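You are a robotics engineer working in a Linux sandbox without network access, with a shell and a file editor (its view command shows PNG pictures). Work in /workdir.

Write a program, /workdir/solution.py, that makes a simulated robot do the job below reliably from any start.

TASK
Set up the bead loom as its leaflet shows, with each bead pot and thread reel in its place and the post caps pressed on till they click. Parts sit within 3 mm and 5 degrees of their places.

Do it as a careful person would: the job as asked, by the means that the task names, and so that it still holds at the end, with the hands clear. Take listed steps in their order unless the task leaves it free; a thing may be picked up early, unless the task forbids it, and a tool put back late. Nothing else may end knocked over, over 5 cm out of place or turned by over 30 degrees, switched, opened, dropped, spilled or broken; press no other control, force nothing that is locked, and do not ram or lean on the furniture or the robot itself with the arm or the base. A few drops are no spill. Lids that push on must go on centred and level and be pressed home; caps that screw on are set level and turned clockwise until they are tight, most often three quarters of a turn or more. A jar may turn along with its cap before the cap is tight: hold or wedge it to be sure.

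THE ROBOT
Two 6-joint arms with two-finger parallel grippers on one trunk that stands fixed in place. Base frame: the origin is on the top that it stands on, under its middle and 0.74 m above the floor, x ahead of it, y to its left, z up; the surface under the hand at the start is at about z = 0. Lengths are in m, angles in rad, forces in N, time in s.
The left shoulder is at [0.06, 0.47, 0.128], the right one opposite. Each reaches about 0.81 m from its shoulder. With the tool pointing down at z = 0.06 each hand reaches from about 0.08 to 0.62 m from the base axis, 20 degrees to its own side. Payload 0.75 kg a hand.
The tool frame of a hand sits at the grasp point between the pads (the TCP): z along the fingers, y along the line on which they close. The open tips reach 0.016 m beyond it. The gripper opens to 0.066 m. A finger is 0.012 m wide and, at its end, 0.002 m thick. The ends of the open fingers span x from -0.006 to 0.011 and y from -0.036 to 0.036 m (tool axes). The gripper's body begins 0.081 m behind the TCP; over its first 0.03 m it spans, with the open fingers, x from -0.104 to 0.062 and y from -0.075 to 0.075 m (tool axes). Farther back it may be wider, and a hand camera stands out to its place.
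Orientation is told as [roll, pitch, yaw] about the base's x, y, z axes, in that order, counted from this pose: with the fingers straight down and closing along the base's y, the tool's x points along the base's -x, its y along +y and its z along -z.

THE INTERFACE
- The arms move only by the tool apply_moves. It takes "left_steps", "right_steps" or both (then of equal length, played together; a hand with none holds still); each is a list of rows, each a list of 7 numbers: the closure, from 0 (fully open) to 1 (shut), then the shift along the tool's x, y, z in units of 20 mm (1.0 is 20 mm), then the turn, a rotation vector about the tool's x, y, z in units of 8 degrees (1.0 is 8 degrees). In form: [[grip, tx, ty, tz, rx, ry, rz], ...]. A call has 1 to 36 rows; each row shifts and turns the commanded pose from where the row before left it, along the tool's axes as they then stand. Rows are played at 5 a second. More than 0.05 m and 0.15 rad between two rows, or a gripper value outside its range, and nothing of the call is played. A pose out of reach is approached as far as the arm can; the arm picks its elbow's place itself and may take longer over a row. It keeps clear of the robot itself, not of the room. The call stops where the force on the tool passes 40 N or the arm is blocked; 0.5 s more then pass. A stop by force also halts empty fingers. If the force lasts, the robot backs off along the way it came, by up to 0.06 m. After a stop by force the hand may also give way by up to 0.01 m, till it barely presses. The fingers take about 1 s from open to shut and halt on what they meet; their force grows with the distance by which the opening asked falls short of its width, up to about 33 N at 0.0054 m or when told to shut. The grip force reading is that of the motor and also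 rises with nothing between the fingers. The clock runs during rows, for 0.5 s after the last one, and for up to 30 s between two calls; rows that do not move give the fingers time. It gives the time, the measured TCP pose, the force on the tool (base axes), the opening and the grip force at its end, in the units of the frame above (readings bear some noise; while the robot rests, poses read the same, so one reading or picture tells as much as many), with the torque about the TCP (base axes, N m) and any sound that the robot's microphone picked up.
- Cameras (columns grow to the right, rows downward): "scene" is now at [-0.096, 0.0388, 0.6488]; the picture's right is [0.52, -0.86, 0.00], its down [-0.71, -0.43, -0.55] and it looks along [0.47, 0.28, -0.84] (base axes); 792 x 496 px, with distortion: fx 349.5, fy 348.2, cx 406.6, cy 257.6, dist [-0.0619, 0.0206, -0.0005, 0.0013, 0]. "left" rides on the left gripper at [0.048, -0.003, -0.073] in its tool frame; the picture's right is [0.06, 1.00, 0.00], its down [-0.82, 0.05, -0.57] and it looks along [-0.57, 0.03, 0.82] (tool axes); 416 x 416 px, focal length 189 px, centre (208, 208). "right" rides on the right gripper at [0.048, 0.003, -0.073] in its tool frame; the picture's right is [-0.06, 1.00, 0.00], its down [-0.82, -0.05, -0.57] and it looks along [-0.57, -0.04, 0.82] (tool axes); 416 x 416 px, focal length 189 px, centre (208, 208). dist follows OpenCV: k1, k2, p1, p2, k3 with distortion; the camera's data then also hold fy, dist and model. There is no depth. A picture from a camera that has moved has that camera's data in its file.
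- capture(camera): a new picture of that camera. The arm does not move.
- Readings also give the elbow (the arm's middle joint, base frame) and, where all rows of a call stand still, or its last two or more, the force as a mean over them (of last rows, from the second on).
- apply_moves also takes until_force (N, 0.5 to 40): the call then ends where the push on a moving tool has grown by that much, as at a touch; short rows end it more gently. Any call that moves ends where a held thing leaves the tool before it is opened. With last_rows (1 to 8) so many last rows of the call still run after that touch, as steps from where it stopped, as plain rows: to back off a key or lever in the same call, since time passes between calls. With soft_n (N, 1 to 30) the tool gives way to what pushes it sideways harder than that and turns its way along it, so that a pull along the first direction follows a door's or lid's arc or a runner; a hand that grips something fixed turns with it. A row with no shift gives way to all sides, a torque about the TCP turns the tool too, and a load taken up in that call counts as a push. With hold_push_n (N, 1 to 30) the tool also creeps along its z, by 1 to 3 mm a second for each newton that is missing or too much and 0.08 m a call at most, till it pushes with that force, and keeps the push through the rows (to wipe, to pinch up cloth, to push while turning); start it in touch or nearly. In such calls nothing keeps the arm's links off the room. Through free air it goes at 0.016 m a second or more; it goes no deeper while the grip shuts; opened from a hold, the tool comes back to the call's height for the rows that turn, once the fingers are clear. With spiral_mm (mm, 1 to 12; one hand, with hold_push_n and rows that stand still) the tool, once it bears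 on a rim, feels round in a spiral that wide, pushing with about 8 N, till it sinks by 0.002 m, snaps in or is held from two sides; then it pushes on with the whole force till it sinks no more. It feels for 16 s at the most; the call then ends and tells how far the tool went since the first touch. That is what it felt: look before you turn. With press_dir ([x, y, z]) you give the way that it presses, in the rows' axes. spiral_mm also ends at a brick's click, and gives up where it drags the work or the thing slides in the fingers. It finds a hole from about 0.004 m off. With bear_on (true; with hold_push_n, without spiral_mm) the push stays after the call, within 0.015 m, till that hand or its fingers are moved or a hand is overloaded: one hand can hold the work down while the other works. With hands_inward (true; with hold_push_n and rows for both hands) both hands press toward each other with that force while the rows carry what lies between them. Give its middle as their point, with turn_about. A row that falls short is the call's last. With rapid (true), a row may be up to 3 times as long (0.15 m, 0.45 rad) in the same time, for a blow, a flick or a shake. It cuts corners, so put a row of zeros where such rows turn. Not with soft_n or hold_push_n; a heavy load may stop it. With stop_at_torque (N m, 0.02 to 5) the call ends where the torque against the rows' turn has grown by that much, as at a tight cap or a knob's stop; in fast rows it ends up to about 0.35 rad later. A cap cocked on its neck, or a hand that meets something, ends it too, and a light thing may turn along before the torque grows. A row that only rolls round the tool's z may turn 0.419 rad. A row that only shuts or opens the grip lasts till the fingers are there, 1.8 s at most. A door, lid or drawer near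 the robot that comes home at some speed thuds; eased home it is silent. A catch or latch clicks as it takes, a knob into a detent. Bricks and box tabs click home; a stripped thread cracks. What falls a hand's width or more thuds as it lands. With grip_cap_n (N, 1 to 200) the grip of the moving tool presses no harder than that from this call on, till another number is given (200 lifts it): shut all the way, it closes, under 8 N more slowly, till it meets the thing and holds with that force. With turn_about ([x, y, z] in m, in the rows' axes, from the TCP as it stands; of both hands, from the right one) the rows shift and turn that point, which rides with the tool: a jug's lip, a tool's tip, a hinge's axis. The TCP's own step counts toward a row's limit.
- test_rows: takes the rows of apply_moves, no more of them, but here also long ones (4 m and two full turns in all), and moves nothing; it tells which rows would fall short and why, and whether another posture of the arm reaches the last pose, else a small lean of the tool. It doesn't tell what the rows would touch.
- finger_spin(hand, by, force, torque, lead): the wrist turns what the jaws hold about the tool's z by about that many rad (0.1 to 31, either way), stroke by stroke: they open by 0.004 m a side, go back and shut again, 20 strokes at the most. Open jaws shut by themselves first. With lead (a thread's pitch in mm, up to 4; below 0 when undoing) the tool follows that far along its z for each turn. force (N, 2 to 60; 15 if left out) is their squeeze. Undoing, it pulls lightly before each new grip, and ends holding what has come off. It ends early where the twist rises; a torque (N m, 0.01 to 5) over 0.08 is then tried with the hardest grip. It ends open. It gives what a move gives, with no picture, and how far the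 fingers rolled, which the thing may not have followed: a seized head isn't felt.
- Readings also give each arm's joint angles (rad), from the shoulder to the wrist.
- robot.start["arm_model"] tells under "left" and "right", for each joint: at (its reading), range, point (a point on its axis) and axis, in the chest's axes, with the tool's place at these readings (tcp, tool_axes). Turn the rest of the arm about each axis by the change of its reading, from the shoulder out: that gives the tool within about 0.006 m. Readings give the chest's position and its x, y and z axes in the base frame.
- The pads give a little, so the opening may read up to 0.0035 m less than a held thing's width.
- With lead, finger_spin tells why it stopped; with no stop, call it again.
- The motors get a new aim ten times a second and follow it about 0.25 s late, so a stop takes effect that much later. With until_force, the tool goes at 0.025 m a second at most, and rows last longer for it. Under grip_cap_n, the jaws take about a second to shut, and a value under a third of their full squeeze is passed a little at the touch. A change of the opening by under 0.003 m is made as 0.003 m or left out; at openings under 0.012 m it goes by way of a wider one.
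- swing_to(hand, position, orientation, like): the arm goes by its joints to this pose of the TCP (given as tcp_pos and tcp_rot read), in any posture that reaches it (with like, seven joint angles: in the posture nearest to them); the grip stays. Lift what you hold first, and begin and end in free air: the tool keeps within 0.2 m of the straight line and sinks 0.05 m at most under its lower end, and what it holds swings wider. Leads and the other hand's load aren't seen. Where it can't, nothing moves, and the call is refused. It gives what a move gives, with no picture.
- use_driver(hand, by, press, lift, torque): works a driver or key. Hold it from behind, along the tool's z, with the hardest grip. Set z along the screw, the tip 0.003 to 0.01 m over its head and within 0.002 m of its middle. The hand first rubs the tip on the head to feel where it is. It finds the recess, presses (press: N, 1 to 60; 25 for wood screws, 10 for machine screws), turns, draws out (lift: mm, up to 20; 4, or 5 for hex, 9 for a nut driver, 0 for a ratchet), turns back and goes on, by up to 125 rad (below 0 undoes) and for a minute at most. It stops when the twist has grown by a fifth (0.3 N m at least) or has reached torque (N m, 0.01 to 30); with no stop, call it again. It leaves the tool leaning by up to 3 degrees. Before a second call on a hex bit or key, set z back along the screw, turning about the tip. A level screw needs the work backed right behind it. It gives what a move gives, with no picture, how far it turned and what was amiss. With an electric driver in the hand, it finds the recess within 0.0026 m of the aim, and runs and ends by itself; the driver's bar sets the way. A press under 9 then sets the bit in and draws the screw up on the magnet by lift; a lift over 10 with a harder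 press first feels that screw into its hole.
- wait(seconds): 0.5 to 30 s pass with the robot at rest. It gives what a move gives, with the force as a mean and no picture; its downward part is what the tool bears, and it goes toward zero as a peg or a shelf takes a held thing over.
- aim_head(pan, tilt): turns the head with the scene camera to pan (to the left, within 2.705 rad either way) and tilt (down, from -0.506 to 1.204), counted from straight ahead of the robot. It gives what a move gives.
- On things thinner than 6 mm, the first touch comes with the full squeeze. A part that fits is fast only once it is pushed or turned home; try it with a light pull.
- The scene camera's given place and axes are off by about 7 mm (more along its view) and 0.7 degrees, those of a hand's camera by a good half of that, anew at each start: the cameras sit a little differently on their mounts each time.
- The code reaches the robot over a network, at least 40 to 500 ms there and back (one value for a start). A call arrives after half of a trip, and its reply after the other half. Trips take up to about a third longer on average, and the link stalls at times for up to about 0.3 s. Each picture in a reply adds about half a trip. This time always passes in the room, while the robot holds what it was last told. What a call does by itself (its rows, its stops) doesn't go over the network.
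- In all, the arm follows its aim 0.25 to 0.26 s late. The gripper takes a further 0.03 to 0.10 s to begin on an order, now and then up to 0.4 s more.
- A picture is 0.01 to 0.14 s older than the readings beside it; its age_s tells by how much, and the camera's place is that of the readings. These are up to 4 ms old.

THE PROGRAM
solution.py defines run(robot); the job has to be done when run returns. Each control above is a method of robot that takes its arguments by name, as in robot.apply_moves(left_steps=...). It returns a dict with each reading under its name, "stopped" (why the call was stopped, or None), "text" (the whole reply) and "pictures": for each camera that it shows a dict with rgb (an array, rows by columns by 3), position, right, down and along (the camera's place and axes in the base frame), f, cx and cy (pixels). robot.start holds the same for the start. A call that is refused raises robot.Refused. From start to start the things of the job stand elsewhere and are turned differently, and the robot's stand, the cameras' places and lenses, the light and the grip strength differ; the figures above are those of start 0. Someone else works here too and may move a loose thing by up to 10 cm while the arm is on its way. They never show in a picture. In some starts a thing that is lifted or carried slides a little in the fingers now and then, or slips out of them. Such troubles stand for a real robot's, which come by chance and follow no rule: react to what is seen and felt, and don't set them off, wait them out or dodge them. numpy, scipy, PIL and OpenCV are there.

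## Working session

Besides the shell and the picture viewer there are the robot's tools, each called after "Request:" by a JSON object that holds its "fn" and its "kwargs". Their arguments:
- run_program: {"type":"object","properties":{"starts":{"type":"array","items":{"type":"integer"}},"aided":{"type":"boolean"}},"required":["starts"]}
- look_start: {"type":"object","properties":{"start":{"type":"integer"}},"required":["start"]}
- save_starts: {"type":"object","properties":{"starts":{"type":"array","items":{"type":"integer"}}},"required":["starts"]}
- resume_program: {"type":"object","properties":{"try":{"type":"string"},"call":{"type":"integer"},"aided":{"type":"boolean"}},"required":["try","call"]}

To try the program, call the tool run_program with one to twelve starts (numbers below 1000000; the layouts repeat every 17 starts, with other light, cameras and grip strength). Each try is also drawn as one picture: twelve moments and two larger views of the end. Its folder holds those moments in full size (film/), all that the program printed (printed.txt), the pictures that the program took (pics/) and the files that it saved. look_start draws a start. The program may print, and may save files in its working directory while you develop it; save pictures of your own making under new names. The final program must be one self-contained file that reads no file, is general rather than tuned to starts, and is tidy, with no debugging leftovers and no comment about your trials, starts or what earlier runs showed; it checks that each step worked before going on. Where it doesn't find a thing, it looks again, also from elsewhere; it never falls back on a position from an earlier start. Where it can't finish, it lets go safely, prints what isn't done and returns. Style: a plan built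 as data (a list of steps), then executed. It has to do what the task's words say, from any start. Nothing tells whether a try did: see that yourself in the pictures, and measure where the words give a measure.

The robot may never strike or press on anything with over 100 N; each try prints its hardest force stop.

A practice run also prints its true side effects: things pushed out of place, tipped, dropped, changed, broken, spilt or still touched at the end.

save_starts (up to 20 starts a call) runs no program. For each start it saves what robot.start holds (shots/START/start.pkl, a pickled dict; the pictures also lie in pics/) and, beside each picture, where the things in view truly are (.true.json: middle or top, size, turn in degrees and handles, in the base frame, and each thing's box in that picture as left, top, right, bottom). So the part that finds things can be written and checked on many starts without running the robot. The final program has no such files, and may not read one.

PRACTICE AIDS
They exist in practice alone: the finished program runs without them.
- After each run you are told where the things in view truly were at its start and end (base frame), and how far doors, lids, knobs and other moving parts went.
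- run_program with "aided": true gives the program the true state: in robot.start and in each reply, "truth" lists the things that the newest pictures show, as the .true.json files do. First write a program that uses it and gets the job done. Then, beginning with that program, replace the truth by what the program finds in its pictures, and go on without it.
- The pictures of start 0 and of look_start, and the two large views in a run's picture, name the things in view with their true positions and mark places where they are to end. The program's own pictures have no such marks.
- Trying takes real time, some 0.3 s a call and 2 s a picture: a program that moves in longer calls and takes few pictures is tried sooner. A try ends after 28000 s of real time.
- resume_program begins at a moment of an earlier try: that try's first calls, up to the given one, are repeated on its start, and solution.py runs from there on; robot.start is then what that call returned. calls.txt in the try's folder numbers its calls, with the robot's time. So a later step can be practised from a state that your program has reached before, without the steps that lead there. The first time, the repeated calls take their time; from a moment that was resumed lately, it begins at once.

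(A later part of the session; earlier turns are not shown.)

```bash
cd /workdir; cat src/c_vision.py
```

```text
# ---------------------------------------------------------------- pictures

TO_TONES = np.array([[0.3, 0.5, 0.2], [1, -1, 0], [0, 1, -1]], np.float32)   # brightness, redness, yellowness
TONE_SPREAD = np.array([0.30, 0.07, 0.11])
DARK_FLOOR = 12.0
PAINT_NAMES = list(PAINTS)
PAINT_TONES = np.array([PAINTS[name][:3] for name in PAINT_NAMES])


class View:
    """A picture with its camera's pose (x right, y down, z along) and the steps in tone at each pixel."""

    def __init__(self, picture, pose=None):
        self.rgb = np.asarray(picture["rgb"])
        self.size = np.array(self.rgb.shape[1::-1])
        self.focal = np.array([picture["f"], picture.get("fy", picture["f"])])
        self.centre = np.array([picture["cx"], picture["cy"]]) - 0.5
        self.dist = np.asarray(picture["dist"], float) if picture.get("dist") is not None else None
        axes = Rotation.from_matrix(np.c_[picture["right"], picture["down"], picture["along"]]).as_matrix()
        self.told_pose = frame(axes, picture["position"])
        self.pose = self.told_pose if pose is None else pose
        self.hidden = np.zeros(self.rgb.shape[:2], np.uint8)
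        self._steps = {}

    def steps(self, blur):
        """Gradients along x and y, scaled so that an edge gives its full step in log tone."""
        if blur not in self._steps:
            image = self.rgb.astype(np.float32)
            sharp = cv2.GaussianBlur(image, (0, 0), blur)
            scale = 2.5 * np.hypot(blur, 0.9) / (cv2.GaussianBlur(image, (0, 0), 2.0 + blur) + DARK_FLOOR)
            self._steps[blur] = [cv2.transform(cv2.Scharr(sharp, cv2.CV_32F, *way, scale=1 / 32) * scale.astype(np.float32),
                                               TO_TONES) for way in ((1, 0), (0, 1))]
        return self._steps[blur]

    def pixels(self, local):
        """Pixels of points that are given in the camera's axes."""
        flat = local[..., :2] / np.maximum(local[..., 2:], 1e-3)
        if self.dist is not None:
            k1, k2, p1, p2, _ = self.dist
            x, y = flat[..., 0], flat[..., 1]
            r2 = np.minimum(x * x + y * y, 4.0)
            gain = 1 + k1 * r2 + k2 * r2 * r2
            flat = np.stack([x * gain + 2 * p1 * x * y + p2 * (r2 + 2 * x * x),
                             y * gain + p1 * (r2 + 2 * y * y) + 2 * p2 * x * y], -1)
        return flat * self.focal + self.centre

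    def project(self, points):
        return self.pixels(carry(inverse(self.pose), points))

    def rays(self, pixels):
        pixels = np.asarray(pixels, float).reshape(-1, 2)
        local = np.c_[(pixels - self.centre) / self.focal, np.ones(len(pixels))]
        if self.dist is not None:
            for _ in range(6):
                local[:, :2] += (pixels - self.pixels(local)) / self.focal
        return local @ self.pose[:3, :3].T / np.linalg.norm(local, axis=1)[:, None]

    def on_level(self, pixels, z):
        rays, eye = self.rays(pixels), self.pose[:3, 3]
        return eye + rays * ((z - eye[2]) / np.minimum(rays[:, 2], -1e-3))[:, None]

    def shows(self, pixels, border=3):
        inside = ((pixels > border) & (pixels < self.size - 1 - border)).all(-1)
        column, row = np.moveaxis(np.clip(np.rint(pixels), 0, self.size - 1).astype(int), -1, 0)
        return inside & (self.hidden[row, column] == 0)


@dataclass(eq=False)
class Body:
    kind: Kind
    pose: np.ndarray

    @property
    def solids(self):
        return self.kind.solids

    @property
    def at(self):
        return self.pose[:3, 3]


def cast_rays(view, rays, bodies):
    """For each ray: how far it goes, and the normal, the paint and the number of the body that it meets."""
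    eye = view.pose[:3, 3]
    down = rays[:, 2] < -1e-3
    reach = np.where(down, -eye[2] / np.where(down, rays[:, 2], -1), 9.0) + 0.004
    normal = np.tile(UP, (len(rays), 1))
    paint, owner = np.full(len(rays), PAINT_NAMES.index("table")), np.full(len(rays), -1)
    for number, body in enumerate(bodies):
        origin, local = carry(inverse(body.pose), eye), rays @ body.pose[:3, :3]
        for solid in body.solids:
            towards = solid.middle - origin
            near = np.flatnonzero(towards @ towards - (local @ towards) ** 2 < solid.radius ** 2)
            if len(near):
                distance, face = solid.cast(origin, local[near])
                first = distance < reach[near]
                near = near[first]
                reach[near], normal[near] = distance[first], face[first] @ body.pose[:3, :3].T
                paint[near], owner[near] = PAINT_NAMES.index(solid.paint), number
    return reach, normal, paint, owner


class Outline:
    """Points on the edges of some bodies that a view should show, with the step in tone to expect at each."""

    def __init__(self, view, bodies, others=(), spacing=3.0):
        points, normals, owners = [], [], []
        for number, body in enumerate(bodies):
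            to_camera = inverse(view.pose) @ body.pose
            eye = inverse(to_camera)[:3, 3]
            ends = np.vstack([solid.edges(eye) for solid in body.solids])
            local = carry(to_camera, ends)
            depth = np.maximum(local[:, :, 2].mean(1), 0.04)
            span = np.minimum(np.linalg.norm(np.diff(view.pixels(local), axis=1)[:, 0], axis=1),
                              2 * view.focal[0] * np.linalg.norm(ends[:, 1] - ends[:, 0], axis=1) / depth)
            count = np.diff(np.floor(np.r_[0, np.cumsum(span)] / spacing)).astype(int)
            edge = np.repeat(np.arange(len(ends)), count)
            share = (np.arange(len(edge)) - np.repeat(np.cumsum(count) - count, count) + 0.5) / count[edge]
            along = ends[edge, 1] - ends[edge, 0]
            spots = ends[edge, 0] + share[:, None] * along
            local = carry(to_camera, spots)
            pixels = view.pixels(local)
            way = view.pixels(carry(to_camera, spots + 1e-3 * along)) - pixels
            keep = (local[:, 2] > 0.02) & view.shows(pixels)
            points.append(spots[keep])
            normals.append(way[keep, ::-1] * [1, -1] / np.linalg.norm(way[keep], axis=1)[:, None])
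            owners.append(np.full(keep.sum(), number))
        self.view, self.bodies = view, bodies
        self.points, self.normals, self.owners = np.vstack(points), np.vstack(normals), np.concatenate(owners)
        self._keep_visible([*bodies, *others])

    def _keep_visible(self, scene):
        view, n = self.view, len(self.points)
        pixels = self.pixels(view.pose, [body.pose for body in self.bodies])
        world = self.in_frame(np.eye(4), [body.pose for body in self.bodies])
        distance = np.linalg.norm(world - view.pose[:3, 3], axis=1)
        offsets = np.array([-0.12, 0.12, -1.6, 1.6])[:, None, None]
        reach, normal, paint, owner = cast_rays(view, view.rays(pixels + offsets * self.normals), scene)
        reach, normal, paint, owner = reach.reshape(4, n), normal.reshape(4, n, 3), paint.reshape(4, n), owner.reshape(4, n)
        slack = 0.0012 + 0.006 * distance
        here = (np.abs(reach[:2] - distance) < slack) & (owner[:2] == self.owners)
        covered = (reach[:2] < distance - slack).any(0)
        step = PAINT_TONES[paint[1]] - PAINT_TONES[paint[0]]
        contrast = np.linalg.norm(step / TONE_SPREAD, axis=1)
        self.plain = contrast < 0.8
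        folded = ((normal[0] * normal[1]).sum(1) < 0.7) | ~here.all(0)
        clear = (paint[2:] == paint[:2]).all(0)
        self.strength = np.where(self.plain, 0.35, np.clip(contrast / 3, 0.35, 1)) * np.where(clear, 1, 0.4)
        self.detector = np.where(self.plain[:, None], [1 / 0.3, 0, 0],
                                 step / TONE_SPREAD ** 2 / np.maximum(contrast, 0.1)[:, None] ** 2)
        self.paints = paint[:2].T
        self.select(here.any(0) & ~covered & (~self.plain | (folded & clear)))

    def select(self, keep):
        for name in ("points", "normals", "owners", "plain", "strength", "detector", "paints"):
            setattr(self, name, getattr(self, name)[keep])

    def in_frame(self, outer, poses):
        local = np.empty_like(self.points)
        back = inverse(outer)
        for number, pose in enumerate(poses):
            mine = self.owners == number
            local[mine] = carry(back @ pose, self.points[mine])
        return local

    def pixels(self, camera, poses):
        return self.view.pixels(self.in_frame(camera, poses))

    def response(self, pixels, blur):
        """How much the picture at pixels[i, j] looks like edge point i; about 1 for a full match."""
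        grid = pixels.astype(np.float32)
        along_x, along_y = (cv2.remap(steps, grid, None, cv2.INTER_LINEAR) for steps in self.view.steps(blur))
        value = (np.einsum("ijk,ik->ij", along_x, (self.detector * self.normals[:, :1]).astype(np.float32))
                 + np.einsum("ijk,ik->ij", along_y, (self.detector * self.normals[:, 1:]).astype(np.float32)))
        return np.where(self.plain[:, None], np.abs(value), value)

    def match(self, pixels, reach):
        """Each point's offset along its normal to the likeliest edge nearby, and how good that edge is."""
        offsets = np.arange(-np.ceil(2 * reach) - 1, np.ceil(2 * reach) + 1.5) / 2
        profile = self.response(pixels[:, None] + offsets[:, None] * self.normals[:, None], 0.6)
        left, middle, right = profile[:, :-2], profile[:, 1:-1], profile[:, 2:]
        peak = (middle >= left) & (middle > right) & (middle > 0.15)
        merit = np.where(peak, np.minimum(middle, 1.0) * np.exp(-0.5 * (offsets[1:-1] / (0.8 * reach)) ** 2), 0)
        best = (np.arange(len(pixels)), merit.argmax(1))
        bend = np.minimum(left[best] - 2 * middle[best] + right[best], -1e-6)
        offset = offsets[1:-1][best[1]] + 0.25 * (left[best] - right[best]) / bend
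        quality = np.where(peak[best], np.clip(middle[best] / 0.5, 0, 1), 0)
        return np.where(quality > 0, offset, 0), quality


@dataclass
class Fit:
    values: np.ndarray      # the fitted unknowns
    spread: np.ndarray      # their covariance
    support: np.ndarray     # for each body, the share of its outline that the picture bears out
    seen: np.ndarray        # for each body, how much outline is in view


def place_all(view, bodies, model, values):
    view.pose, poses = model(values)
    for body, pose in zip(bodies, poses):
        body.pose = pose


def search(view, bodies, others, model, trials, blur, spacing=4.0):
    """Scores rows of trial values, all near the first one, by how well the bodies' outlines meet edges."""
    place_all(view, bodies, model, trials[0])
    outline = Outline(view, bodies, others, spacing)
    if len(outline.points) < 6:
        return np.zeros(len(trials))
    start = outline.in_frame(*model(trials[0]))
    slopes = np.stack([(outline.in_frame(*model(trials[0] + step)) - start) / 1e-4
                       for step in np.eye(trials.shape[1]) * 1e-4], 1).astype(np.float32)
    scores = []
    for moves in np.array_split(trials - trials[0], 1 + len(trials) * len(start) // 100000):
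        local = start[:, None].astype(np.float32) + moves.astype(np.float32) @ slopes
        scores.append(outline.strength @ np.clip(outline.response(view.pixels(local), blur), -0.2, 0.7))
    return np.concatenate(scores) / (0.7 * outline.strength.sum())


def refine(view, bodies, others, model, values, prior, reaches=(5, 3, 2, 1.5), mean=None, trust=1.0):
    """Fits the unknowns of `model` (values -> camera pose, body poses) to the edges; `prior` is their covariance."""
    values, spacing = np.array(values, float), 2.5
    mean = np.zeros(len(values)) if mean is None else mean
    firmness = np.linalg.inv(np.diag(np.square(prior)) if np.ndim(prior) == 1 else prior)
    system = firmness
    for reach in reaches:
        place_all(view, bodies, model, values)
        outline = Outline(view, bodies, others, spacing)
        if len(outline.points) < 4:
            return Fit(values, np.linalg.inv(firmness), np.zeros(len(bodies)), np.zeros(len(bodies)))
        pixels = outline.pixels(*model(values))
        offset, quality = outline.match(pixels, reach)
        slope = np.stack([((outline.pixels(*model(values + step)) - pixels) * outline.normals).sum(1) / 1e-5
                          for step in np.eye(len(values)) * 1e-5], 1)
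        change = np.zeros(len(values))
        for scale in (reach, reach / 2, reach / 3, reach / 3):
            weight = trust * outline.strength * quality / (1 + ((offset - slope @ change) / scale) ** 2) ** 2
            system = firmness + slope.T * weight @ slope
            change = np.linalg.solve(system, slope.T * weight @ offset - firmness @ (values - mean))
        values += change
    place_all(view, bodies, model, values)
    borne = outline.strength * quality * (np.abs(offset - slope @ change) < 1.0)
    seen = np.bincount(outline.owners, outline.strength, len(bodies))
    return Fit(values, np.linalg.inv(system), np.bincount(outline.owners, borne, len(bodies)) / np.maximum(seen, 1e-6),
               seen * spacing)


def locate(view, bodies, others, model, prior, trust=1.0):
    """Like refine, but first searches, from coarse to fine, as far as the prior lets the outline stray."""
    prior = np.diag(np.square(prior)) if np.ndim(prior) == 1 else prior
    root, values = np.linalg.cholesky(prior), np.zeros(len(prior))
    place_all(view, bodies, model, values)
    outline = Outline(view, bodies, others, 6.0)
    if len(outline.points) < len(prior):
        return refine(view, bodies, others, model, values, prior, trust=trust)
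    pixels = outline.pixels(*model(values))
    slope = np.stack([(outline.pixels(*model(1e-3 * way)) - pixels).ravel() / 1e-3 for way in root.T], 1)
    _, sizes, ways = np.linalg.svd(slope / np.sqrt(len(pixels)), full_matrices=False)
    reach, per_pixel = 2.7 * sizes, ways @ root.T / np.maximum(sizes, 1e-6)[:, None]
    while reach.max() > 3.5:
        step = 2.0
        while np.prod(2 * np.round(reach / step) + 1) > 5000:
            step *= 1.1
        moves = lattice(0 * reach, **{f"v{k}": (half, step) for k, half in enumerate(reach)})
        trials = values + moves @ per_pixel
        scores = search(view, bodies, others, model, trials, round(step / 2), max(4.0, step))
        values = trials[(scores - 0.004 * (np.linalg.solve(root, trials.T) ** 2).sum(0)).argmax()]
        reach = np.minimum(reach, 1.2 * step)
    return refine(view, bodies, others, model, values, prior, (4, 3, 2, 1.5), trust=trust)


def lattice(start, **axes):
    """Trial values: `start`, then a grid about it; axes are given as v<index>=(half width, step)."""
    start = np.asarray(start, float)
    ticks = [np.arange(-round(half / step), round(half / step) + 1) * step for half, step in axes.values()]
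    grid = np.zeros((int(np.prod([len(t) for t in ticks])), len(start)))
    grid[:, [int(name[1:]) for name in axes]] = np.stack(np.meshgrid(*ticks), -1).reshape(len(grid), -1)
    return np.vstack([start, start + grid])
```

```bash
cd /workdir; cat src/d_finder.py
```

```text
# ---------------------------------------------------------------- finding things

WORK_AREA = np.array([[-0.08, -0.45], [0.68, 0.64]])


@dataclass(eq=False)
class Sighting(Body):
    colour: float = 0.0
    support: float = 0.0

    @property
    def merit(self):
        return self.support * np.sqrt(self.colour)


def spun(pose, angle):
    return nudged(pose, np.r_[0, 0, 0, 0, 0, angle])


class Finder:
    """Finds things that lie on a level surface in one view: colours propose places, edges confirm them."""

    def __init__(self, view, known=()):
        self.view, self.known = view, list(known)
        self.tones = np.log(cv2.GaussianBlur(view.rgb.astype(np.float32), (0, 0), 0.7) + DARK_FLOOR) @ TO_TONES.T
        self.tones -= self._table_tones()
        self._maps = {}

    def _table_tones(self):
        """The table's own tone at each pixel, which follows shadows and patches of sun."""
        view, small = self.view, self.tones[2::4, 2::4]
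        rows, columns = np.mgrid[2:view.size[1]:4, 2:view.size[0]:4]
        pixels = np.stack([columns, rows], -1).reshape(-1, 2)
        spots = view.on_level(pixels, 0)[:, :2]
        bare = view.shows(pixels, 0) & ((spots > WORK_AREA[0]) & (spots < WORK_AREA[1])).all(1)
        bare &= cast_rays(view, view.rays(pixels), self.known)[3] < 0
        bare = bare.reshape(rows.shape) & (small[..., 1] + small[..., 2] > 0.05)
        local = np.median(small[bare] if bare.sum() > 50 else small.reshape(-1, 3), 0) + np.zeros_like(small)
        for spread, blur in (((0.5, 0.06, 0.08), 10), ((0.3, 0.04, 0.05), 5), ((0.2, 0.03, 0.04), 3)):
            weight = (bare * np.exp(-0.5 * (((small - local) / spread) ** 2).sum(2)))[..., None].astype(np.float32)
            total = cv2.GaussianBlur(weight, (0, 0), blur)[..., None] + 0.01
            local = (cv2.GaussianBlur(small * weight, (0, 0), blur) + 0.01 * local) / total
        return cv2.resize(local, tuple(view.size.tolist()))

    def paint_map(self, paint):
        """How much each pixel looks like a paint, from 0 to 1; what is out of sight counts as 0.3."""
        if paint not in self._maps:
            like = 0
            for *tone, red, yellow in (PAINTS[paint], *GLARE.get(paint, ())):
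                off = (self.tones - np.float32(tone)) / np.float32([0.33, red, yellow])
                if paint == "table":
                    off[..., 0] = np.maximum(-off[..., 0], 2 * off[..., 0])
                like = np.maximum(like, np.exp(-0.5 * np.maximum((off * off).sum(2) - 1.5, 0)))
            if paint not in ("table", "pine"):
                like *= like / (like + self.paint_map("table") + 1e-6)
            like[self.view.hidden > 0] = 0.3
            self._maps[paint] = like
        return self._maps[paint]

    def likeness(self, paint, pixels):
        """The paint's map at a table of pixels."""
        return np.vstack([cv2.remap(self.paint_map(paint), rows, None, cv2.INTER_NEAREST, borderValue=0.3)
                          for rows in np.array_split(pixels.astype(np.float32), 1 + len(pixels) // 30000)])

    def colour_match(self, body, places):
        """How well the colours on and around the body would suit it with its middle at each of the places nearby."""
        view, eye, half = self.view, self.view.pose[:3, 3], body.kind.half
        step = max(half.min() / 2.6, length(half) / 16)
        ticks = np.arange(-length(half) - 2 * step, length(half) + 2.5 * step, step)
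        sheet = body.at + np.stack(np.meshgrid(ticks, ticks), -1).reshape(-1, 2) @ np.linalg.svd((body.at - eye)[None])[2][1:]
        _, _, paints, owner = cast_rays(view, unit(sheet - eye), [body])
        hit = (owner == 0).reshape(len(ticks), -1).astype(np.uint8)
        around = (cv2.dilate(hit, np.ones((5, 5))) > cv2.dilate(hit, cv2.getStructuringElement(cv2.MORPH_CROSS, (3, 3)))).ravel()
        offsets, middles = np.float32(view.project(sheet) - view.project(body.at)), np.float32(view.project(places))
        scale = np.float32((body.at - eye) @ view.pose[:3, 2] / ((places - eye) @ view.pose[:3, 2]))

        def mean(paint, marks):
            marks = offsets[marks][::1 + marks.sum() // 40]
            return self.likeness(PAINT_NAMES[paint], middles[:, None] + scale[:, None, None] * marks).mean(1)
        shown, counts = np.unique(paints[owner == 0], return_counts=True)
        if not len(shown) or not around.any():
            return np.zeros(len(places))
        inside = counts ** 0.7 @ [mean(paint, (paints == paint) & (owner == 0)) for paint in shown] / (counts ** 0.7).sum()
        return inside * (1 - 0.7 * mean(shown[counts.argmax()], around))

    def confirm(self, kind, pose, shift, swing, others=()):
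        """The best fit of the kind's outline within about `shift` and `swing` of the pose."""
        view, body = self.view, Sighting(kind, pose)
        camera, others = view.pose, [*self.known, *others]
        pixel, radius = length(pose[:3, 3] - camera[:3, 3]) / view.focal[0], length(kind.half)

        def model(values):
            return camera, [nudged(pose, np.r_[values[:2], 0, 0, 0, values[2]])]
        values, step = np.zeros(3), max(1.5 * pixel, shift / 6)
        for reach, angle in ((shift, swing), (step, step / radius))[:1 + (step > 2.5 * pixel)]:
            step = max(1.5 * pixel, reach / 6)
            trials = lattice(values, v0=(reach, step), v1=(reach, step), v2=(min(angle, swing), step / radius))
            values = trials[search(view, [body], others, model, trials, round(max(step / pixel / 1.5, 1))).argmax()]
        fit = refine(view, [body], others, model, values, [0.02, 0.02, 0.3 if swing else 1e-4], (3, 2, 1.5), values)
        if fit.seen[0] > 15:
            body.support, body.colour = fit.support[0], self.colour_match(body, body.at[None])[0]
        return body

    def _places(self, kind, rest, level, step, near, within):
        """Places on a grid, in view, where the picture has one of the kind's main colours."""
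        view, height = self.view, kind.standing(0, 0, 0, rest)[2, 3]
        spots = np.mgrid[WORK_AREA[0, 0]:WORK_AREA[1, 0]:step, WORK_AREA[0, 1]:WORK_AREA[1, 1]:step].reshape(2, -1).T
        places = np.c_[spots, np.full(len(spots), level + height)]
        keep = view.shows(view.project(places)) & ((places - view.pose[:3, 3]) @ view.pose[:3, 2] > 0.03)
        places = places[keep if near is None else keep & (np.linalg.norm(spots - near[:2], axis=1) < within)]
        if not len(places):
            return places
        pixels = view.project(places[:, None] + np.vstack([np.eye(3), -np.eye(3)]) * [2 * step, 2 * step, 0.7 * height])
        return places[np.max([self.likeness(solid.paint, pixels).max(1) for solid in kind.solids[:2]], 0) > 0.35]

    def find(self, kind, most, rest=np.eye(3), near=None, within=0.0, level=0.0, yaws=None):
        """Sightings of the kind from up to `most` proposals, the best first."""
        half, stands = np.abs(rest[:2]) @ kind.half, abs(rest[2, 2]) > 0.9
        period = 0 if kind.round and stands else kind.period if stands else 2 * np.pi
        swing = 0.7 * half.min() / length(half) if period else 0
        turns = np.arange(0, period, np.pi / 2 if half.max() < 1.3 * half.min() else np.pi) if period and not yaws else [0]
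        yaws = yaws or (np.linspace(0, period, int(np.ceil(period / swing)), endpoint=False) if period else [0.0])
        places = self._places(kind, rest, level, min(0.4 * half.min(), 0.012), near, within)
        rays = unit(places - self.view.pose[:3, 3])
        tiles = np.floor(rays[:, :2] / 0.2) @ [100, 1]
        scores = np.zeros((len(places), len(yaws)))
        for tile, (number, yaw) in itertools.product(np.unique(tiles), enumerate(yaws)):
            mine = places[tiles == tile]
            scores[tiles == tile, number] = self.colour_match(Body(kind, kind.standing(*mine[:, :2].mean(0), yaw, rest, level)), mine)
        found = []
        while len(found) < most and len(places) and scores.max() > 0.28:
            best, number = np.unravel_index(scores.argmax(), scores.shape)
            pose = kind.standing(*places[best, :2], yaws[number], rest, level)
            found.append(max((self.confirm(kind, spun(pose, angle), 0.8 * half.min(), 0.7 * swing) for angle in turns),
                             key=lambda sighting: sighting.merit))
            scores[np.linalg.norm(places - places[best], axis=1) < 1.2 * half.min()] = 0
            if found[-1].merit > 0.6:
                scores[(np.abs(carry(inverse(found[-1].pose), places)) < kind.half + half.min()).all(1)] = 0
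                scores[cast_rays(self.view, rays, found[-1:])[3] == 0] = 0
        return sorted(found, key=lambda sighting: -sighting.merit)

    def find_loom(self):
        """The loom's base, wherever it lies: its look from above proposes poses."""
        cell, (low, high) = 0.0025, WORK_AREA
        grid = np.moveaxis(np.mgrid[low[0] - 0.1:high[0]:cell, low[1]:high[1] + 0.1:cell], 0, -1)
        pixels = self.view.project(np.dstack([grid, np.full(grid.shape[:2], 2 * LOOM.half[2])])).astype(np.float32)
        grey = np.log(self.view.rgb.astype(np.float32) + DARK_FLOOR) @ TO_TONES[0]

        def detail(image):
            return np.clip(cv2.GaussianBlur(image, (0, 0), 1) - cv2.GaussianBlur(image, (0, 0), 4), -0.2, 0.2)
        above = detail(cv2.remap(grey, pixels, None, cv2.INTER_LINEAR, borderMode=cv2.BORDER_REPLICATE))
        proposals = []
        for yaw in np.radians(np.arange(0, 360, 3)):
            look = np.zeros((161, 161), np.float32)
            for prism in (prism for solid in LOOM.solids for prism in (solid, *solid.hollows)):
                corners = np.int32(16 * (80 + carry(upright(0, 0, 0, yaw), prism.corners)[:, 1::-1] / cell))
                cv2.fillConvexPoly(look, cv2.convexHull(corners), PAINTS[prism.paint or "pine"][0], shift=4)
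            _, score, _, (column, row) = cv2.minMaxLoc(cv2.matchTemplate(above, detail(look), cv2.TM_CCORR))
            proposals.append((score, LOOM.standing(*grid[row + 80, column + 80], yaw)))
        proposals.sort(key=lambda proposal: -proposal[0])
        return max((self.confirm(LOOM, spun(pose, angle), 0.008, 0.04) for _, pose in proposals[:3] for angle in (0, np.pi)),
                   key=lambda sighting: sighting.support)
```

```bash
cd /workdir; cat src/e_arm.py
```

```text
# ---------------------------------------------------------------- the robot

SIDES = ("left", "right")
TOOL_DOWN = np.diag([-1.0, 1.0, -1.0])
WIDEST = 0.066
ROW_SHIFT, ROW_TURN, ROWS_A_CALL = 0.02, np.radians(8), 36


class Setback(Exception):
    """Something did not go as planned; the step may be tried again."""


def about_y(angle):
    return turn([0, angle, 0])


def about_z(angle):
    return turn([0, 0, angle])


class Chain:
    """An arm's kinematics. Its angles: waist, upper arm (from upright), elbow's bend, forearm roll, wrist pitch, tool roll."""
    WAIST_INWARD, WAIST_OUTWARD = 1.27, 0.6

    def __init__(self, start, side):
        model = start["arm_model"][side]
        points = np.array([*model["point"], model["tcp"]])[[1, 3, 5, 7]]
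        self.shoulder = points[0] + start["chest position"]
        self.upper, self.fore, self.hand = np.linalg.norm(np.diff(points, axis=0), axis=1)
        waist = sorted(np.sign(self.shoulder[1]) * np.array([-self.WAIST_INWARD, self.WAIST_OUTWARD]))
        self.limits = np.array([waist, (-1.2, 1.33), (0.42, 2.75), (-1.4, 1.4), (0.25, 2.1), (-2.93, 2.93)])

    def angles(self, pose):
        x, y, z = pose[:3, 3] - self.hand * pose[:3, 2] - self.shoulder
        cosine = (x * x + y * y + z * z - self.upper ** 2 - self.fore ** 2) / (2 * self.upper * self.fore)
        waist, bend = math.atan2(y, x), math.acos(max(-1.0, min(1.0, cosine)))
        upper = math.atan2(math.hypot(x, y), z) - math.atan2(self.fore * math.sin(bend), self.upper + self.fore * math.cos(bend))
        wrist = (about_z(waist) @ about_y(upper + bend)).T @ pose[:3, :3]
        return np.array([waist, upper, bend, math.atan2(wrist[1, 2], wrist[0, 2]),
                         math.acos(max(-1.0, min(1.0, wrist[2, 2]))), math.atan2(wrist[2, 1], -wrist[2, 0])])

    def joints(self, angles):
        """The places of the shoulder, the elbow and the wrist, and the tool's pose."""
        waist, upper, bend, roll, pitch, spin = angles
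        forearm = about_z(waist) @ about_y(upper + bend)
        elbow = self.shoulder + self.upper * (about_z(waist) @ about_y(upper))[:, 2]
        wrist = elbow + self.fore * forearm[:, 2]
        tool = forearm @ about_z(roll) @ about_y(pitch) @ about_z(spin)
        return self.shoulder, elbow, wrist, frame(tool, wrist + self.hand * tool[:, 2])

    def pose(self, angles):
        return self.joints(angles)[3]

    def margin(self, pose):
        """How far the joints stay from their limits at the pose; below zero where it is out of reach."""
        angles = self.angles(pose)
        return min((angles - self.limits[:, 0]).min(), (self.limits[:, 1] - angles).min())


class Calibration:
    """A Kalman filter over what the readings leave unknown: joint offsets, flex, camera mounts and the loom's pose."""
    ARM = {"offsets": [0.025] * 5 + [0.05], "mount": [0.004] * 3 + [0.005] * 3, "flex": [0.0007] * 3 + [0.003] * 3}

    def __init__(self):
        spreads = {(side, name): spread for side in SIDES for name, spread in self.ARM.items()}
        spreads.update(scene=[0.005, 0.005, 0.01, 0.009, 0.009, 0.009], loom=[0.02, 0.02, 0.05])
        ends = np.cumsum([len(spread) for spread in spreads.values()])
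        self.slots = {name: slice(end - len(spread), end) for (name, spread), end in zip(spreads.items(), ends)}
        self.first = np.concatenate(list(spreads.values())) ** 2
        self.state, self.spread = np.zeros(len(self.first)), np.diag(self.first)

    def __getitem__(self, name):
        return self.state[self.slots[name]]

    def loom_pose(self):
        return LOOM.standing(*self["loom"])

    def fade(self, name, kept):
        """Keeps only a share of what is known of some unknowns."""
        slot = self.slots[name]
        self.spread[slot] *= kept
        self.spread[:, slot] *= kept
        self.spread[slot, slot] += np.diag(self.first[slot]) * (1 - kept ** 2)
        if name != "loom":
            self.state[slot] *= kept

    def learn(self, view, bodies, others, predict, least_support):
        """Fits a view and takes it in. `predict` gives the camera's pose and that of the first body, which carries the rest."""
        state, (camera, pose) = self.state, predict()
        slopes = []
        for step in np.eye(len(state)) * 1e-5:
            self.state = state + step
            slopes.append(np.r_[difference(predict()[0], camera), difference(predict()[1], pose)] / 1e-5)
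        self.state, slope = state, np.array(slopes).T
        prior = slope @ self.spread @ slope.T + np.eye(12) * 1e-10
        riders = [inverse(bodies[0].pose) @ body.pose for body in bodies]

        def model(values):
            return nudged(camera, values[:6]), [nudged(pose, values[6:]) @ rider for rider in riders]
        fit = locate(view, bodies, others, model, prior, trust=0.15)
        good = fit.support[0] > least_support and fit.seen[0] > 60
        if good:
            gain = self.spread @ slope.T @ np.linalg.inv(prior)
            self.state = state + gain @ fit.values
            self.spread = self.spread - gain @ (prior - fit.spread) @ gain.T
            self.spread = (self.spread + self.spread.T) / 2
        else:
            place_all(view, bodies, model, np.zeros(12))
        return good


class Arm:
    """Moves one arm and looks through its camera, in true poses as far as the calibration knows them."""

    def __init__(self, robot, side, calibration):
        self.robot, self.side, self.calibration = robot, side, calibration
        self.chain, self.reply = Chain(robot.start, side), robot.start
        self.aim, self.aim_known, self.closure = self.reading, False, 1 - self.width / WIDEST
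        self.told_mount = inverse(self.reading) @ View(robot.start["pictures"][side]).told_pose
        self.sounds = []

    @property
    def reading(self):
        rotation = Rotation.from_euler("xyz", self.reply[self.side + "_tcp_rot"]).as_matrix()
        return frame(rotation @ TOOL_DOWN, self.reply[self.side + "_tcp_pos"])

    @property
    def width(self):
        return self.reply[self.side + "_width"]

    @property
    def pose(self):
        return self.true_of(self.reading)

    @property
    def target(self):
        return self.true_of(self.aim)

    @property
    def mount(self):
        return nudged(self.told_mount, self.calibration[self.side, "mount"])

    def true_of(self, reading):
        pose = self.chain.pose(self.chain.angles(reading) + self.calibration[self.side, "offsets"])
        return nudged(pose, self.calibration[self.side, "flex"])

    def reading_for(self, pose):
        angles = self.chain.angles(nudged(pose, -self.calibration[self.side, "flex"]))
        return self.chain.pose(angles - self.calibration[self.side, "offsets"])

    def _take(self, reply):
        self.reply = reply
        self.sounds += [str(value) for name, value in reply.items() if "sound" in name]
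        short = any("out of reach" in name for name in reply)
        if short or reply["stopped"]:
            self.aim, self.aim_known = self.reading, False
        return "out of reach" if short else reply["stopped"]

    def _play(self, aims, may_stop=False, **options):
        for first in range(0, len(aims), ROWS_A_CALL):
            rows = []
            for aim in aims[first:first + ROWS_A_CALL]:
                step, self.aim = inverse(self.aim) @ aim, aim
                rows.append([float(value) for value in (self.closure, *step[:3, 3] / ROW_SHIFT, *turn_vector(step[:3, :3]) / ROW_TURN)])
                self.calibration.fade((self.side, "flex"), np.exp(-length(step[:3, 3]) / 0.4 - 0.05 * length(rows[-1][4:])))
            trouble = self._take(self.robot.apply_moves(**{self.side + "_steps": rows}, **options))
            if trouble and not may_stop:
                raise Setback(f"the {self.side} arm stopped: {trouble}")
            if trouble:
                return

    def follow(self, *legs, rest=0, **options):
        """Goes straight from pose to pose; a leg is a pose and the length of its rows. Then stands still for some rows."""
        aims = [self.aim]
        for pose, pace in legs:
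            start, step = aims[-1], difference(self.reading_for(pose), aims[-1])
            count = int(np.ceil(max(length(step[:3]) / pace, length(step[3:]) / 0.14, 1e-6)))
            aims += [nudged(start, step * (number + 1) / count) for number in range(count)]
        self._play(aims[1:] + aims[-1:] * rest, **options)

    def press(self, newtons, way, rows=6, **options):
        """Pushes along `way` with a held force."""
        self._play([self.aim] * rows, may_stop=True, hold_push_n=newtons,
                   press_dir=[float(value) for value in self.pose[:3, :3].T @ way], **options)
        self.aim, self.aim_known = self.reading, False

    def anchor(self):
        """In free air, gives the arm an absolute command where the last one isn't known."""
        if not self.aim_known:
            angles = Rotation.from_matrix(self.aim[:3, :3] @ TOOL_DOWN).as_euler("xyz")
            try:
                self.aim_known = True
                self._take(self.robot.swing_to(hand=self.side, position=self.aim[:3, 3].tolist(), orientation=angles.tolist(),
                                               like=list(self.reply[self.side + "_joint angles"])))
            except self.robot.Refused:
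                self.aim_known = False

    def set_opening(self, opening):
        """The opening that the next rows ask for."""
        self.closure = float(np.clip(1 - opening / WIDEST, 0, 1))

    def grip(self, opening):
        self.set_opening(opening)
        self._play([self.aim] * 2)

    def look(self, picture=None):
        """A view from the hand, with the fingers masked, and a function that tells the tool's pose in it."""
        view = View(picture or self.robot.capture(camera=self.side)["pictures"][self.side])
        reading = view.told_pose @ inverse(self.told_mount)
        view.pose = self.mount
        for side, finger in zip(BOTH, fingers(self.width)):
            root = (np.array([[29, 5.5, -48], [29, 65, -48], [29, 5.5, -64], [-26, 7, -54], [-26, 7, -72]]) * MM
                    + [0, self.width / 2, 0]) * [1, side, 1]
            mask = np.zeros_like(view.hidden)
            for corners in (np.vstack([finger.corners, root[3:]]), root):
                cv2.fillConvexPoly(mask, cv2.convexHull(np.int32(view.project(corners))), 1)
            view.hidden |= np.maximum.accumulate(mask[:, ::side], 1)[:, ::side]
        view.hidden = cv2.dilate(view.hidden, np.ones((5, 5), np.uint8))
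        view.pose = self.true_of(reading) @ self.mount
        return view, lambda: self.true_of(reading)

    def learn_mount(self, picture):
        """Finds where the camera sits on the hand from the fingers' outline."""
        view, place = View(picture), upright(0, 0, 1)
        view.hidden[235:] = 1
        hand = Body(Kind("fingers", (0, 0, 0), fingers(self.width)), place)
        return self.calibration.learn(view, [hand], [], lambda: (place @ self.mount, place), 0.4)
```

```bash
cd /workdir; cat src/f_room.py; cat dev/t11.py; cat dev/load.py; cat dev/mont.py
```

```text
# ---------------------------------------------------------------- what stands in the way

CARRY_HEIGHT = 0.125


@functools.lru_cache(maxsize=None)
def hand_points(opening_mm):
    """Points on the gripper in the tool frame, and the extra room that each should be given."""
    points = []
    for side, finger in zip(BOTH, fingers(opening_mm * MM)):
        corners = finger.corners.reshape(2, 4, 3)
        rim = np.concatenate([corners, (corners + np.roll(corners, 1, 1)) / 2], 1)
        points += [rim[0] * share + rim[1] * (1 - share) for share in np.linspace(0, 1, 8)]
        points.append(np.array([(x, side * (opening_mm / 2 + y), -55) for x in (-25, 0, 29) for y in (6, 22, 40)]) * MM)
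    count = sum(map(len, points))
    points.append(np.array([(x, y, -81) for x in np.linspace(-104, 62, 11) for y in np.linspace(-75, 75, 11)]) * MM)
    points.append(np.array([(x, y, z) for x, z in ((35, -70), (66, -64), (75, -85)) for y in (-22, 0, 22)]) * MM)
    points.append(np.array([(x, y, z) for x in (-104, -20, 62) for y in (-75, 0, 75) for z in (-115, -150)]) * MM)
    points = np.vstack(points)
    return points, np.where(np.arange(len(points)) < count, 0, 0.005)


@dataclass
class Block:
    """An obstacle: a box, or an upright cylinder where it is round."""
    pose: np.ndarray
    half: tuple
    round: bool = False

    @staticmethod
    def around(body):
        if body.kind is LEAFLET:
            slope = np.arctan2(*LEAFLET.half[[0, 2]])
            return [Block(body.pose @ frame(about_y(slope)) @ upright(0.02, 0), (0.02, LEAFLET.half[1], length(LEAFLET.half[[0, 2]])))]
        if body.kind is LOOM or body.kind.name == "roller":
            return [Block(body.pose @ frame(None, solid.middle), np.ptp(solid.corners, axis=0) / 2, bool(solid.hollows))
                    for solid in body.solids]
        return [Block(body.pose, body.kind.half, body.kind.round)]


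class Obstacles:
    def __init__(self, blocks):
        self.poses = np.array([block.pose for block in blocks])
        self.halves = np.array([block.half for block in blocks])
        self.round = np.array([block.round for block in blocks])

    def gaps(self, points, extra=0.0):
        """For each obstacle nearby, its distance from the nearest of the points; below zero where they are inside."""
        middle = points.mean(0)
        near = (np.linalg.norm(self.poses[:, :3, 3] - middle, axis=1) - np.linalg.norm(self.halves, axis=1)
                < np.linalg.norm(points - middle, axis=1).max() + 0.05)
        local = (points - self.poses[near, None, :3, 3]) @ self.poses[near, :3, :3]
        beyond, circular = np.abs(local) - self.halves[near, None], self.round[near]
        beyond[circular, :, 0] = np.linalg.norm(local[circular, :, :2], axis=2) - self.halves[near][circular, :1]
        beyond[circular, :, 1] = -1
        distance = np.linalg.norm(np.maximum(beyond, 0), axis=2) + np.minimum(beyond.max(2), 0)
        return np.r_[(distance - extra).min(1), 0.05]

    def crowding(self, tool, opening):
        """A cost that grows as the hand comes close to things, and steeply where it would touch them."""
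        points, extra = hand_points(round(min(opening, WIDEST) / MM))
        points = carry(tool, points)
        if (points[:, 2] - 1.5 * extra).min() < 0.0015:
            return np.inf
        gaps = self.gaps(points, extra)
        return float(2 * (np.maximum(1 - gaps / 0.014, 0) ** 2).sum() + 10 * (gaps < 0.001).sum())


def robot_blocks(arms):
    """The head's pole and the arms' stands."""
    blocks = [Block(upright(0, 0, 0.01), (0.05, 0.05, 0.01), True), Block(upright(-0.005, 0, 0.3), (0.04, 0.04, 0.3), True)]
    for arm in arms:
        x, y, _ = arm.chain.shoulder
        blocks += [Block(upright(x, y, 0.01), (0.103, 0.103, 0.01), True), Block(upright(x, y, 0.09), (0.075, 0.075, 0.09), True)]
    return blocks


def mask_robot(view, arms):
    """Hides the robot's own links in a view from the head."""
    eye = view.pose[:3, 3]
    links = [((0, 0, 0), (-0.09, 0, 0.45), 0.045)]
    for arm in arms:
        shoulder, elbow, wrist, tool = arm.chain.joints(arm.chain.angles(arm.reading))
        foot, palm = shoulder * [1, 1, 0], tool[:3, 3] - 0.1 * tool[:3, 2]
        links += [(foot, foot, 0.105), (foot, shoulder, 0.07), (shoulder, elbow, 0.045), (elbow, wrist, 0.05),
                  (wrist, palm, 0.05), (palm, palm, 0.11), (palm, tool[:3, 3], 0.05)]
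    for start, end, radius in links:
        for middle in np.linspace(start, end, 12):
            if (middle - eye) @ view.pose[:3, 2] > radius + 0.05:
                rim = np.c_[disc(2 * radius, sides=16), np.zeros(16)]
                rim = np.vstack([rim, rim[:, [0, 2, 1]], rim[:, [2, 0, 1]]]) if middle[2] > 0 else rim
                cv2.fillConvexPoly(view.hidden, cv2.convexHull(np.int32(view.project(middle + rim))), 1)


def unknown_blocks(finder, known):
    """The walls at the table's edges, and columns for whatever else a view shows on the table besides the known things."""
    view, cell = finder.view, 0.005
    spots = np.moveaxis(np.mgrid[0:0.8:cell, WORK_AREA[0, 1]:0.8:cell], 0, -1)
    pixels = view.project(np.dstack([spots, np.zeros(spots.shape[:2])]))
    table = cv2.blur(np.float32(finder.likeness("table", pixels) > 0.5), (5, 5)) > 0.8
    back, side = spots[table.sum(1) > 10, 0, 0].max() + 0.01, spots[0, table.sum(0) > 10, 1].max() + 0.01
    blocks = [Block(upright(back + 0.1, 0, 0.3), (0.1, 1, 0.3)), Block(upright(0.3, side + 0.1, 0.3), (1, 0.1, 0.3))]
    explained = view.hidden.copy()
    for solid, body in ((solid, body) for body in known for solid in body.solids):
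        cv2.fillConvexPoly(explained, cv2.convexHull(np.int32(view.project(carry(body.pose, solid.corners)))), 1)
    strange = (finder.paint_map("table") < 0.25) & (cv2.dilate(explained, np.ones((11, 11), np.uint8)) == 0)
    strange = cv2.dilate(cv2.morphologyEx(np.uint8(strange), cv2.MORPH_OPEN, np.ones((2, 2), np.uint8)), np.ones((3, 3), np.uint8))
    spots, levels = spots[(spots < (back - 0.03, side - 0.03)).all(2)], np.arange(0, 0.11, 0.005)
    columns = view.project(np.c_[spots, np.zeros(len(spots))][:, None] + np.outer(levels, UP)).astype(np.float32)
    heights = np.concatenate([np.cumprod(cv2.remap(strange, rows, None, cv2.INTER_NEAREST), 1).sum(1) * 0.005
                              for rows in np.array_split(columns, 4)])
    tallest = {}
    for spot, height in zip(spots[heights > 0.012], heights[heights > 0.012]):
        key = tuple(np.round(spot / 0.015))
        tallest[key] = max(tallest.get(key, 0), height)
    return blocks + [Block(upright(x * 0.015, y * 0.015, height / 2), (0.006, 0.006, height / 2)) for (x, y), height in tallest.items()]


# ---------------------------------------------------------------- choosing grips

GRIP_POINT = np.array([0.0025, 0, 0.009])       # where the fingertips bear, in the tool frame
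# For each shape: the height of the gripped spot over the part's middle, and the part's axes that the fingers may close along.
GRIPS = {"pot": (0.003, "y"), "reel": (-0.002, "y"), "comb": (0.007, "x"), "post": (0.005, "yx"), "roller": (-0.0008, "x"),
         "cap": (0.0025, "yx")}
CLOSING = {"y": np.eye(3), "x": about_z(np.pi / 2), "z": turn([np.pi / 2, 0, 0])}
LEANS = np.radians([0, 12, -12, 24, -24, 36, -36])


@dataclass
class Grip:
    kind: Kind
    axis: str
    lean: float         # about the closing axis

    @property
    def width(self):
        return self.kind.size["xyz".index(self.axis)] * MM

    def tool(self, roll=0.0):
        """The tool's pose in the part's frame."""
        rotation = CLOSING[self.axis] @ turn([roll, 0, 0]) @ about_y(self.lean) @ TOOL_DOWN
        return frame(rotation, GRIPS[self.kind.shape][0] * UP - rotation @ GRIP_POINT)


@dataclass
class Hold:
    """One way to have a part in the hand at some pose."""
    cost: float
    arm: Arm = None
    grip: Grip = None
    part: np.ndarray = None         # the part's pose, turned into the one of its like poses that the grip refers to
    roll: float = 0.0

    @property
    def tool(self):
        return self.part @ self.grip.tool(self.roll)


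def like_poses(kind, pose):
    """The poses in which the part fills the same space the same way up."""
    if kind.shape == "roller":
        level = upright(*pose[:3, 3], np.arctan2(-pose[0, 1], pose[1, 1]))
        return [level @ frame(about_z(yaw) @ about_y(roll)) for yaw in (0, np.pi) for roll in (0, 0.2, -0.2, 0.4, -0.4)]
    return [pose @ frame(about_z(yaw)) for yaw in np.arange(0, 2 * np.pi - 0.01, np.pi / 10 if kind.round else kind.period)]


def lift_of(kind, pose):
    """The way up from a part's pose to where it is carried."""
    return max(CARRY_HEIGHT - pose[2, 3] + np.abs(pose[2, :3]) @ kind.half, 0.04) * UP


def best_hold(arm, grip, poses, obstacles, rolls=(0.0,)):
    """The cheapest way for the arm to have the grip on a part at one of the poses."""
    holds = []
    for roll in rolls:
        local = grip.tool(roll)
        for pose in poses:
            tool = pose @ local
            margin = arm.chain.margin(tool)
            if margin > 0 and tool[2, 2] < -0.4 and (grip.kind.shape == "roller" or abs(tool[2, 1]) < abs(roll) + 0.17):
                margin = min(margin, arm.chain.margin(shifted(tool, lift_of(grip.kind, pose))))
                cost = (1.2 * max(1 - margin / 0.25, 0) ** 2 + 0.08 * abs(arm.chain.angles(tool)[5])
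                        + 2 * np.arccos(min(-tool[2, 2], 1)) ** 2 + (2 + 10 * abs(roll)) * (roll != 0))
                if margin > 0:
                    holds.append(Hold(cost, arm, grip, pose, roll))
    best = Hold(np.inf)
    for hold in sorted(holds, key=lambda hold: hold.cost):
        if hold.cost < best.cost:
            hold.cost += obstacles.crowding(hold.tool, grip.width + 0.013)
            best = min(best, hold, key=lambda hold: hold.cost)
    return best
exec(open('/workdir/dev/load.py').read())
poses=pickle.load(open('/workdir/tmp/scene_poses.pkl','rb'))
class Fake: pass
PL=[('red pot',-56,-26,14),('white pot',0,-26,14),('blue pot',56,-26,14),('black reel',-35,36,19),('yellow reel',35,36,19),('comb',-102,0,30),('comb',102,0,30)]+[('post',a*145,b*46,32) for a in BOTH for b in BOTH]+[('roller',a*145,0,40.7) for a in BOTH]+[('cap',a*145,b*46,62) for a in BOTH for b in BOTH]
ims=[]
for s in range(17):
    st=start_of(s); T=truth_of(s); B=[truth_body(t) for t in T]; r=Fake(); r.start=st; cal=Calibration(); arms=[Arm(r,h,cal) for h in SIDES]
    v=View(st['pictures']['scene'],poses[s]); mask_robot(v,arms); F=Finder(v,B[:1]); Lf=F.find(LEAFLET,4,yaws=[-0.15,0,0.15])
    Lf=[Lf[0]]+[l for l in Lf if abs(l.at[1]-Lf[0].at[1])>0.42 and l.support>0.2][:1]
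    for c in F.find(KINDS['cap'],8):
        if c.support>0.85 and min(length(c.at-b.at) for b in B)>0.02: B.append(c)
    U=unknown_blocks(F,B+Lf); fixed=robot_blocks(arms)+U+[k for b in Lf+B[:1] for k in Block.around(b)]
    if s in(0,2,7,13):
        im=v.rgb.copy(); im[v.hidden>0,2]=200
        for k in U[2:]: cv2.line(im,*[tuple(np.int32(v.project(k.pose[:3,3]+a*k.half[2]*UP)).tolist()) for a in BOTH],(255,0,255))
        for l in Lf: cv2.polylines(im,[cv2.convexHull(np.int32(v.project(carry(l.pose,l.solids[0].corners))))],True,(0,255,0))
        ims.append(im)
    loose=B[1:]; placed=[]; line='%d walls %.2f %.2f n%d:'%(s,U[0].pose[0,3]-.1,U[1].pose[1,3]-.1,len(U)); t0=time.time()
    for n,x,y,z in PL:
        k=KINDS[n]; goal=B[0].pose@upright(x*MM,y*MM,(z+10)*MM); C=[b for b in loose if b.kind is k]
        if not C: continue
        p=min(C,key=lambda b:length(b.at-goal[:3,3])); loose.remove(p); O=Obstacles(fixed+[k for b in loose+placed for k in Block.around(b)]); placed.append(Body(k,goal))
        R=[(best_hold(a,g,like_poses(k,p.pose),O,(0,0.3,-0.3,0.45,-0.45)),best_hold(a,g,like_poses(k,goal),O)) for a in arms for ax in GRIPS[k.shape][1] for g in [Grip(k,ax,l) for l in LEANS]]
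        a,b=min(R,key=lambda r:r[0].cost+r[1].cost); pk=min(r[0].cost for r in R); pl=min(r[1].cost for r in R)
        if a.cost+b.cost>6: line+=' [%s(%.2f,%.2f) %.0f pick%.0f place%.0f]'%(k.shape,*p.at[:2],a.cost+b.cost,pk,pl) if max(pk,pl)>5 else ' relay'
        else: line+=' %s%d'%(a.arm.side[0],abs(np.degrees(a.grip.lean)).round())
    print(line,'%.0fs'%(time.time()-t0))
mont(ims,'/workdir/tmp/a.png',2)
import glob, sys, pickle, time
sys.path.insert(0,'/workdir/dev')
from mont import *
for _f in sorted(glob.glob('/workdir/src/[a-z]_*.py')):
    exec(compile(open(_f).read(),_f,'exec'))
np.set_printoptions(precision=2,suppress=True,linewidth=200)
def draw(view,bodies,others=(),zoom=2,crop=None,match=2):
    im=cv2.resize(view.rgb,None,fx=zoom,fy=zoom,interpolation=cv2.INTER_CUBIC)
    o=Outline(view,bodies,others,3.0/zoom*1.5)
    if len(o.points):
        px=o.pixels(view.pose,[b.pose for b in bodies]); off,q=o.match(px,match)
        for p,f,k in zip(px,off,q):
            cv2.circle(im,tuple(np.rint(((p+0.5)*zoom-0.5)*4).astype(int).tolist()),3,(0,255,0) if k>0.3 and abs(f)<1 else (255,0,255),-1,cv2.LINE_AA,2)
    if crop is not None:
        x0,y0,x1,y1=[int(max(0,c*zoom)) for c in crop]; im=im[y0:y1,x0:x1]
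    return im
def truth_pose(t): return upright(*t['centre'][:2],t['foot_top_z'][0],np.radians(t['yaw']))
def truth_kind(n):
    for k in('cap','post','comb','roller'):
        if k in n: return KINDS[k]
    return KINDS.get(n.split()[0]+' '+n.split()[-1])
def truth_body(t):
    k=truth_kind(t['name'])
    return Body(k,upright(*t['centre'],np.radians(t['yaw']))) if k else Body(LOOM,LOOM.standing(*t['centre'][:2],np.radians(t['yaw'])))
def start_of(s): return pickle.load(open(f'/workdir/shots/{s}/start.pkl','rb'))
def truth_of(s):
    import json
    d=json.load(open(glob.glob(f'/workdir/shots/{s}/pics/*scene*.true.json')[0]))
    return d if isinstance(d,list) else [v for v in d.values() if isinstance(v,list)][0]
import cv2,pickle,numpy as np
def mont(ims,path,cols=4,size=None,labels=None):
    ims=[np.ascontiguousarray(i[:,:,::-1]) for i in ims]
    if size: ims=[cv2.resize(i,(size,int(size*i.shape[0]/i.shape[1])),interpolation=cv2.INTER_CUBIC if size>i.shape[1] else cv2.INTER_AREA) for i in ims]
    h=max(i.shape[0] for i in ims);w=max(i.shape[1] for i in ims)
    ims=[np.pad(i,((0,h-i.shape[0]),(0,w-i.shape[1]),(0,0))) for i in ims]
    if labels:
        for i,l in zip(ims,labels): cv2.putText(i,str(l),(3,14),0,0.45,(255,255,0),1,cv2.LINE_AA)
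    while len(ims)%cols: ims.append(ims[0]*0)
    cv2.imwrite(path,np.vstack([np.hstack(ims[i:i+cols]) for i in range(0,len(ims),cols)]))
def shots(run,pre=''):
    L=pickle.load(open(f'/workdir/runs/{run}/log.pkl','rb'))
    return [r for r in L[1:] if 'cam' in r and r['tag'].startswith(pre)]
def rgb(r): return r['pictures'][r['cam']]['rgb']
```

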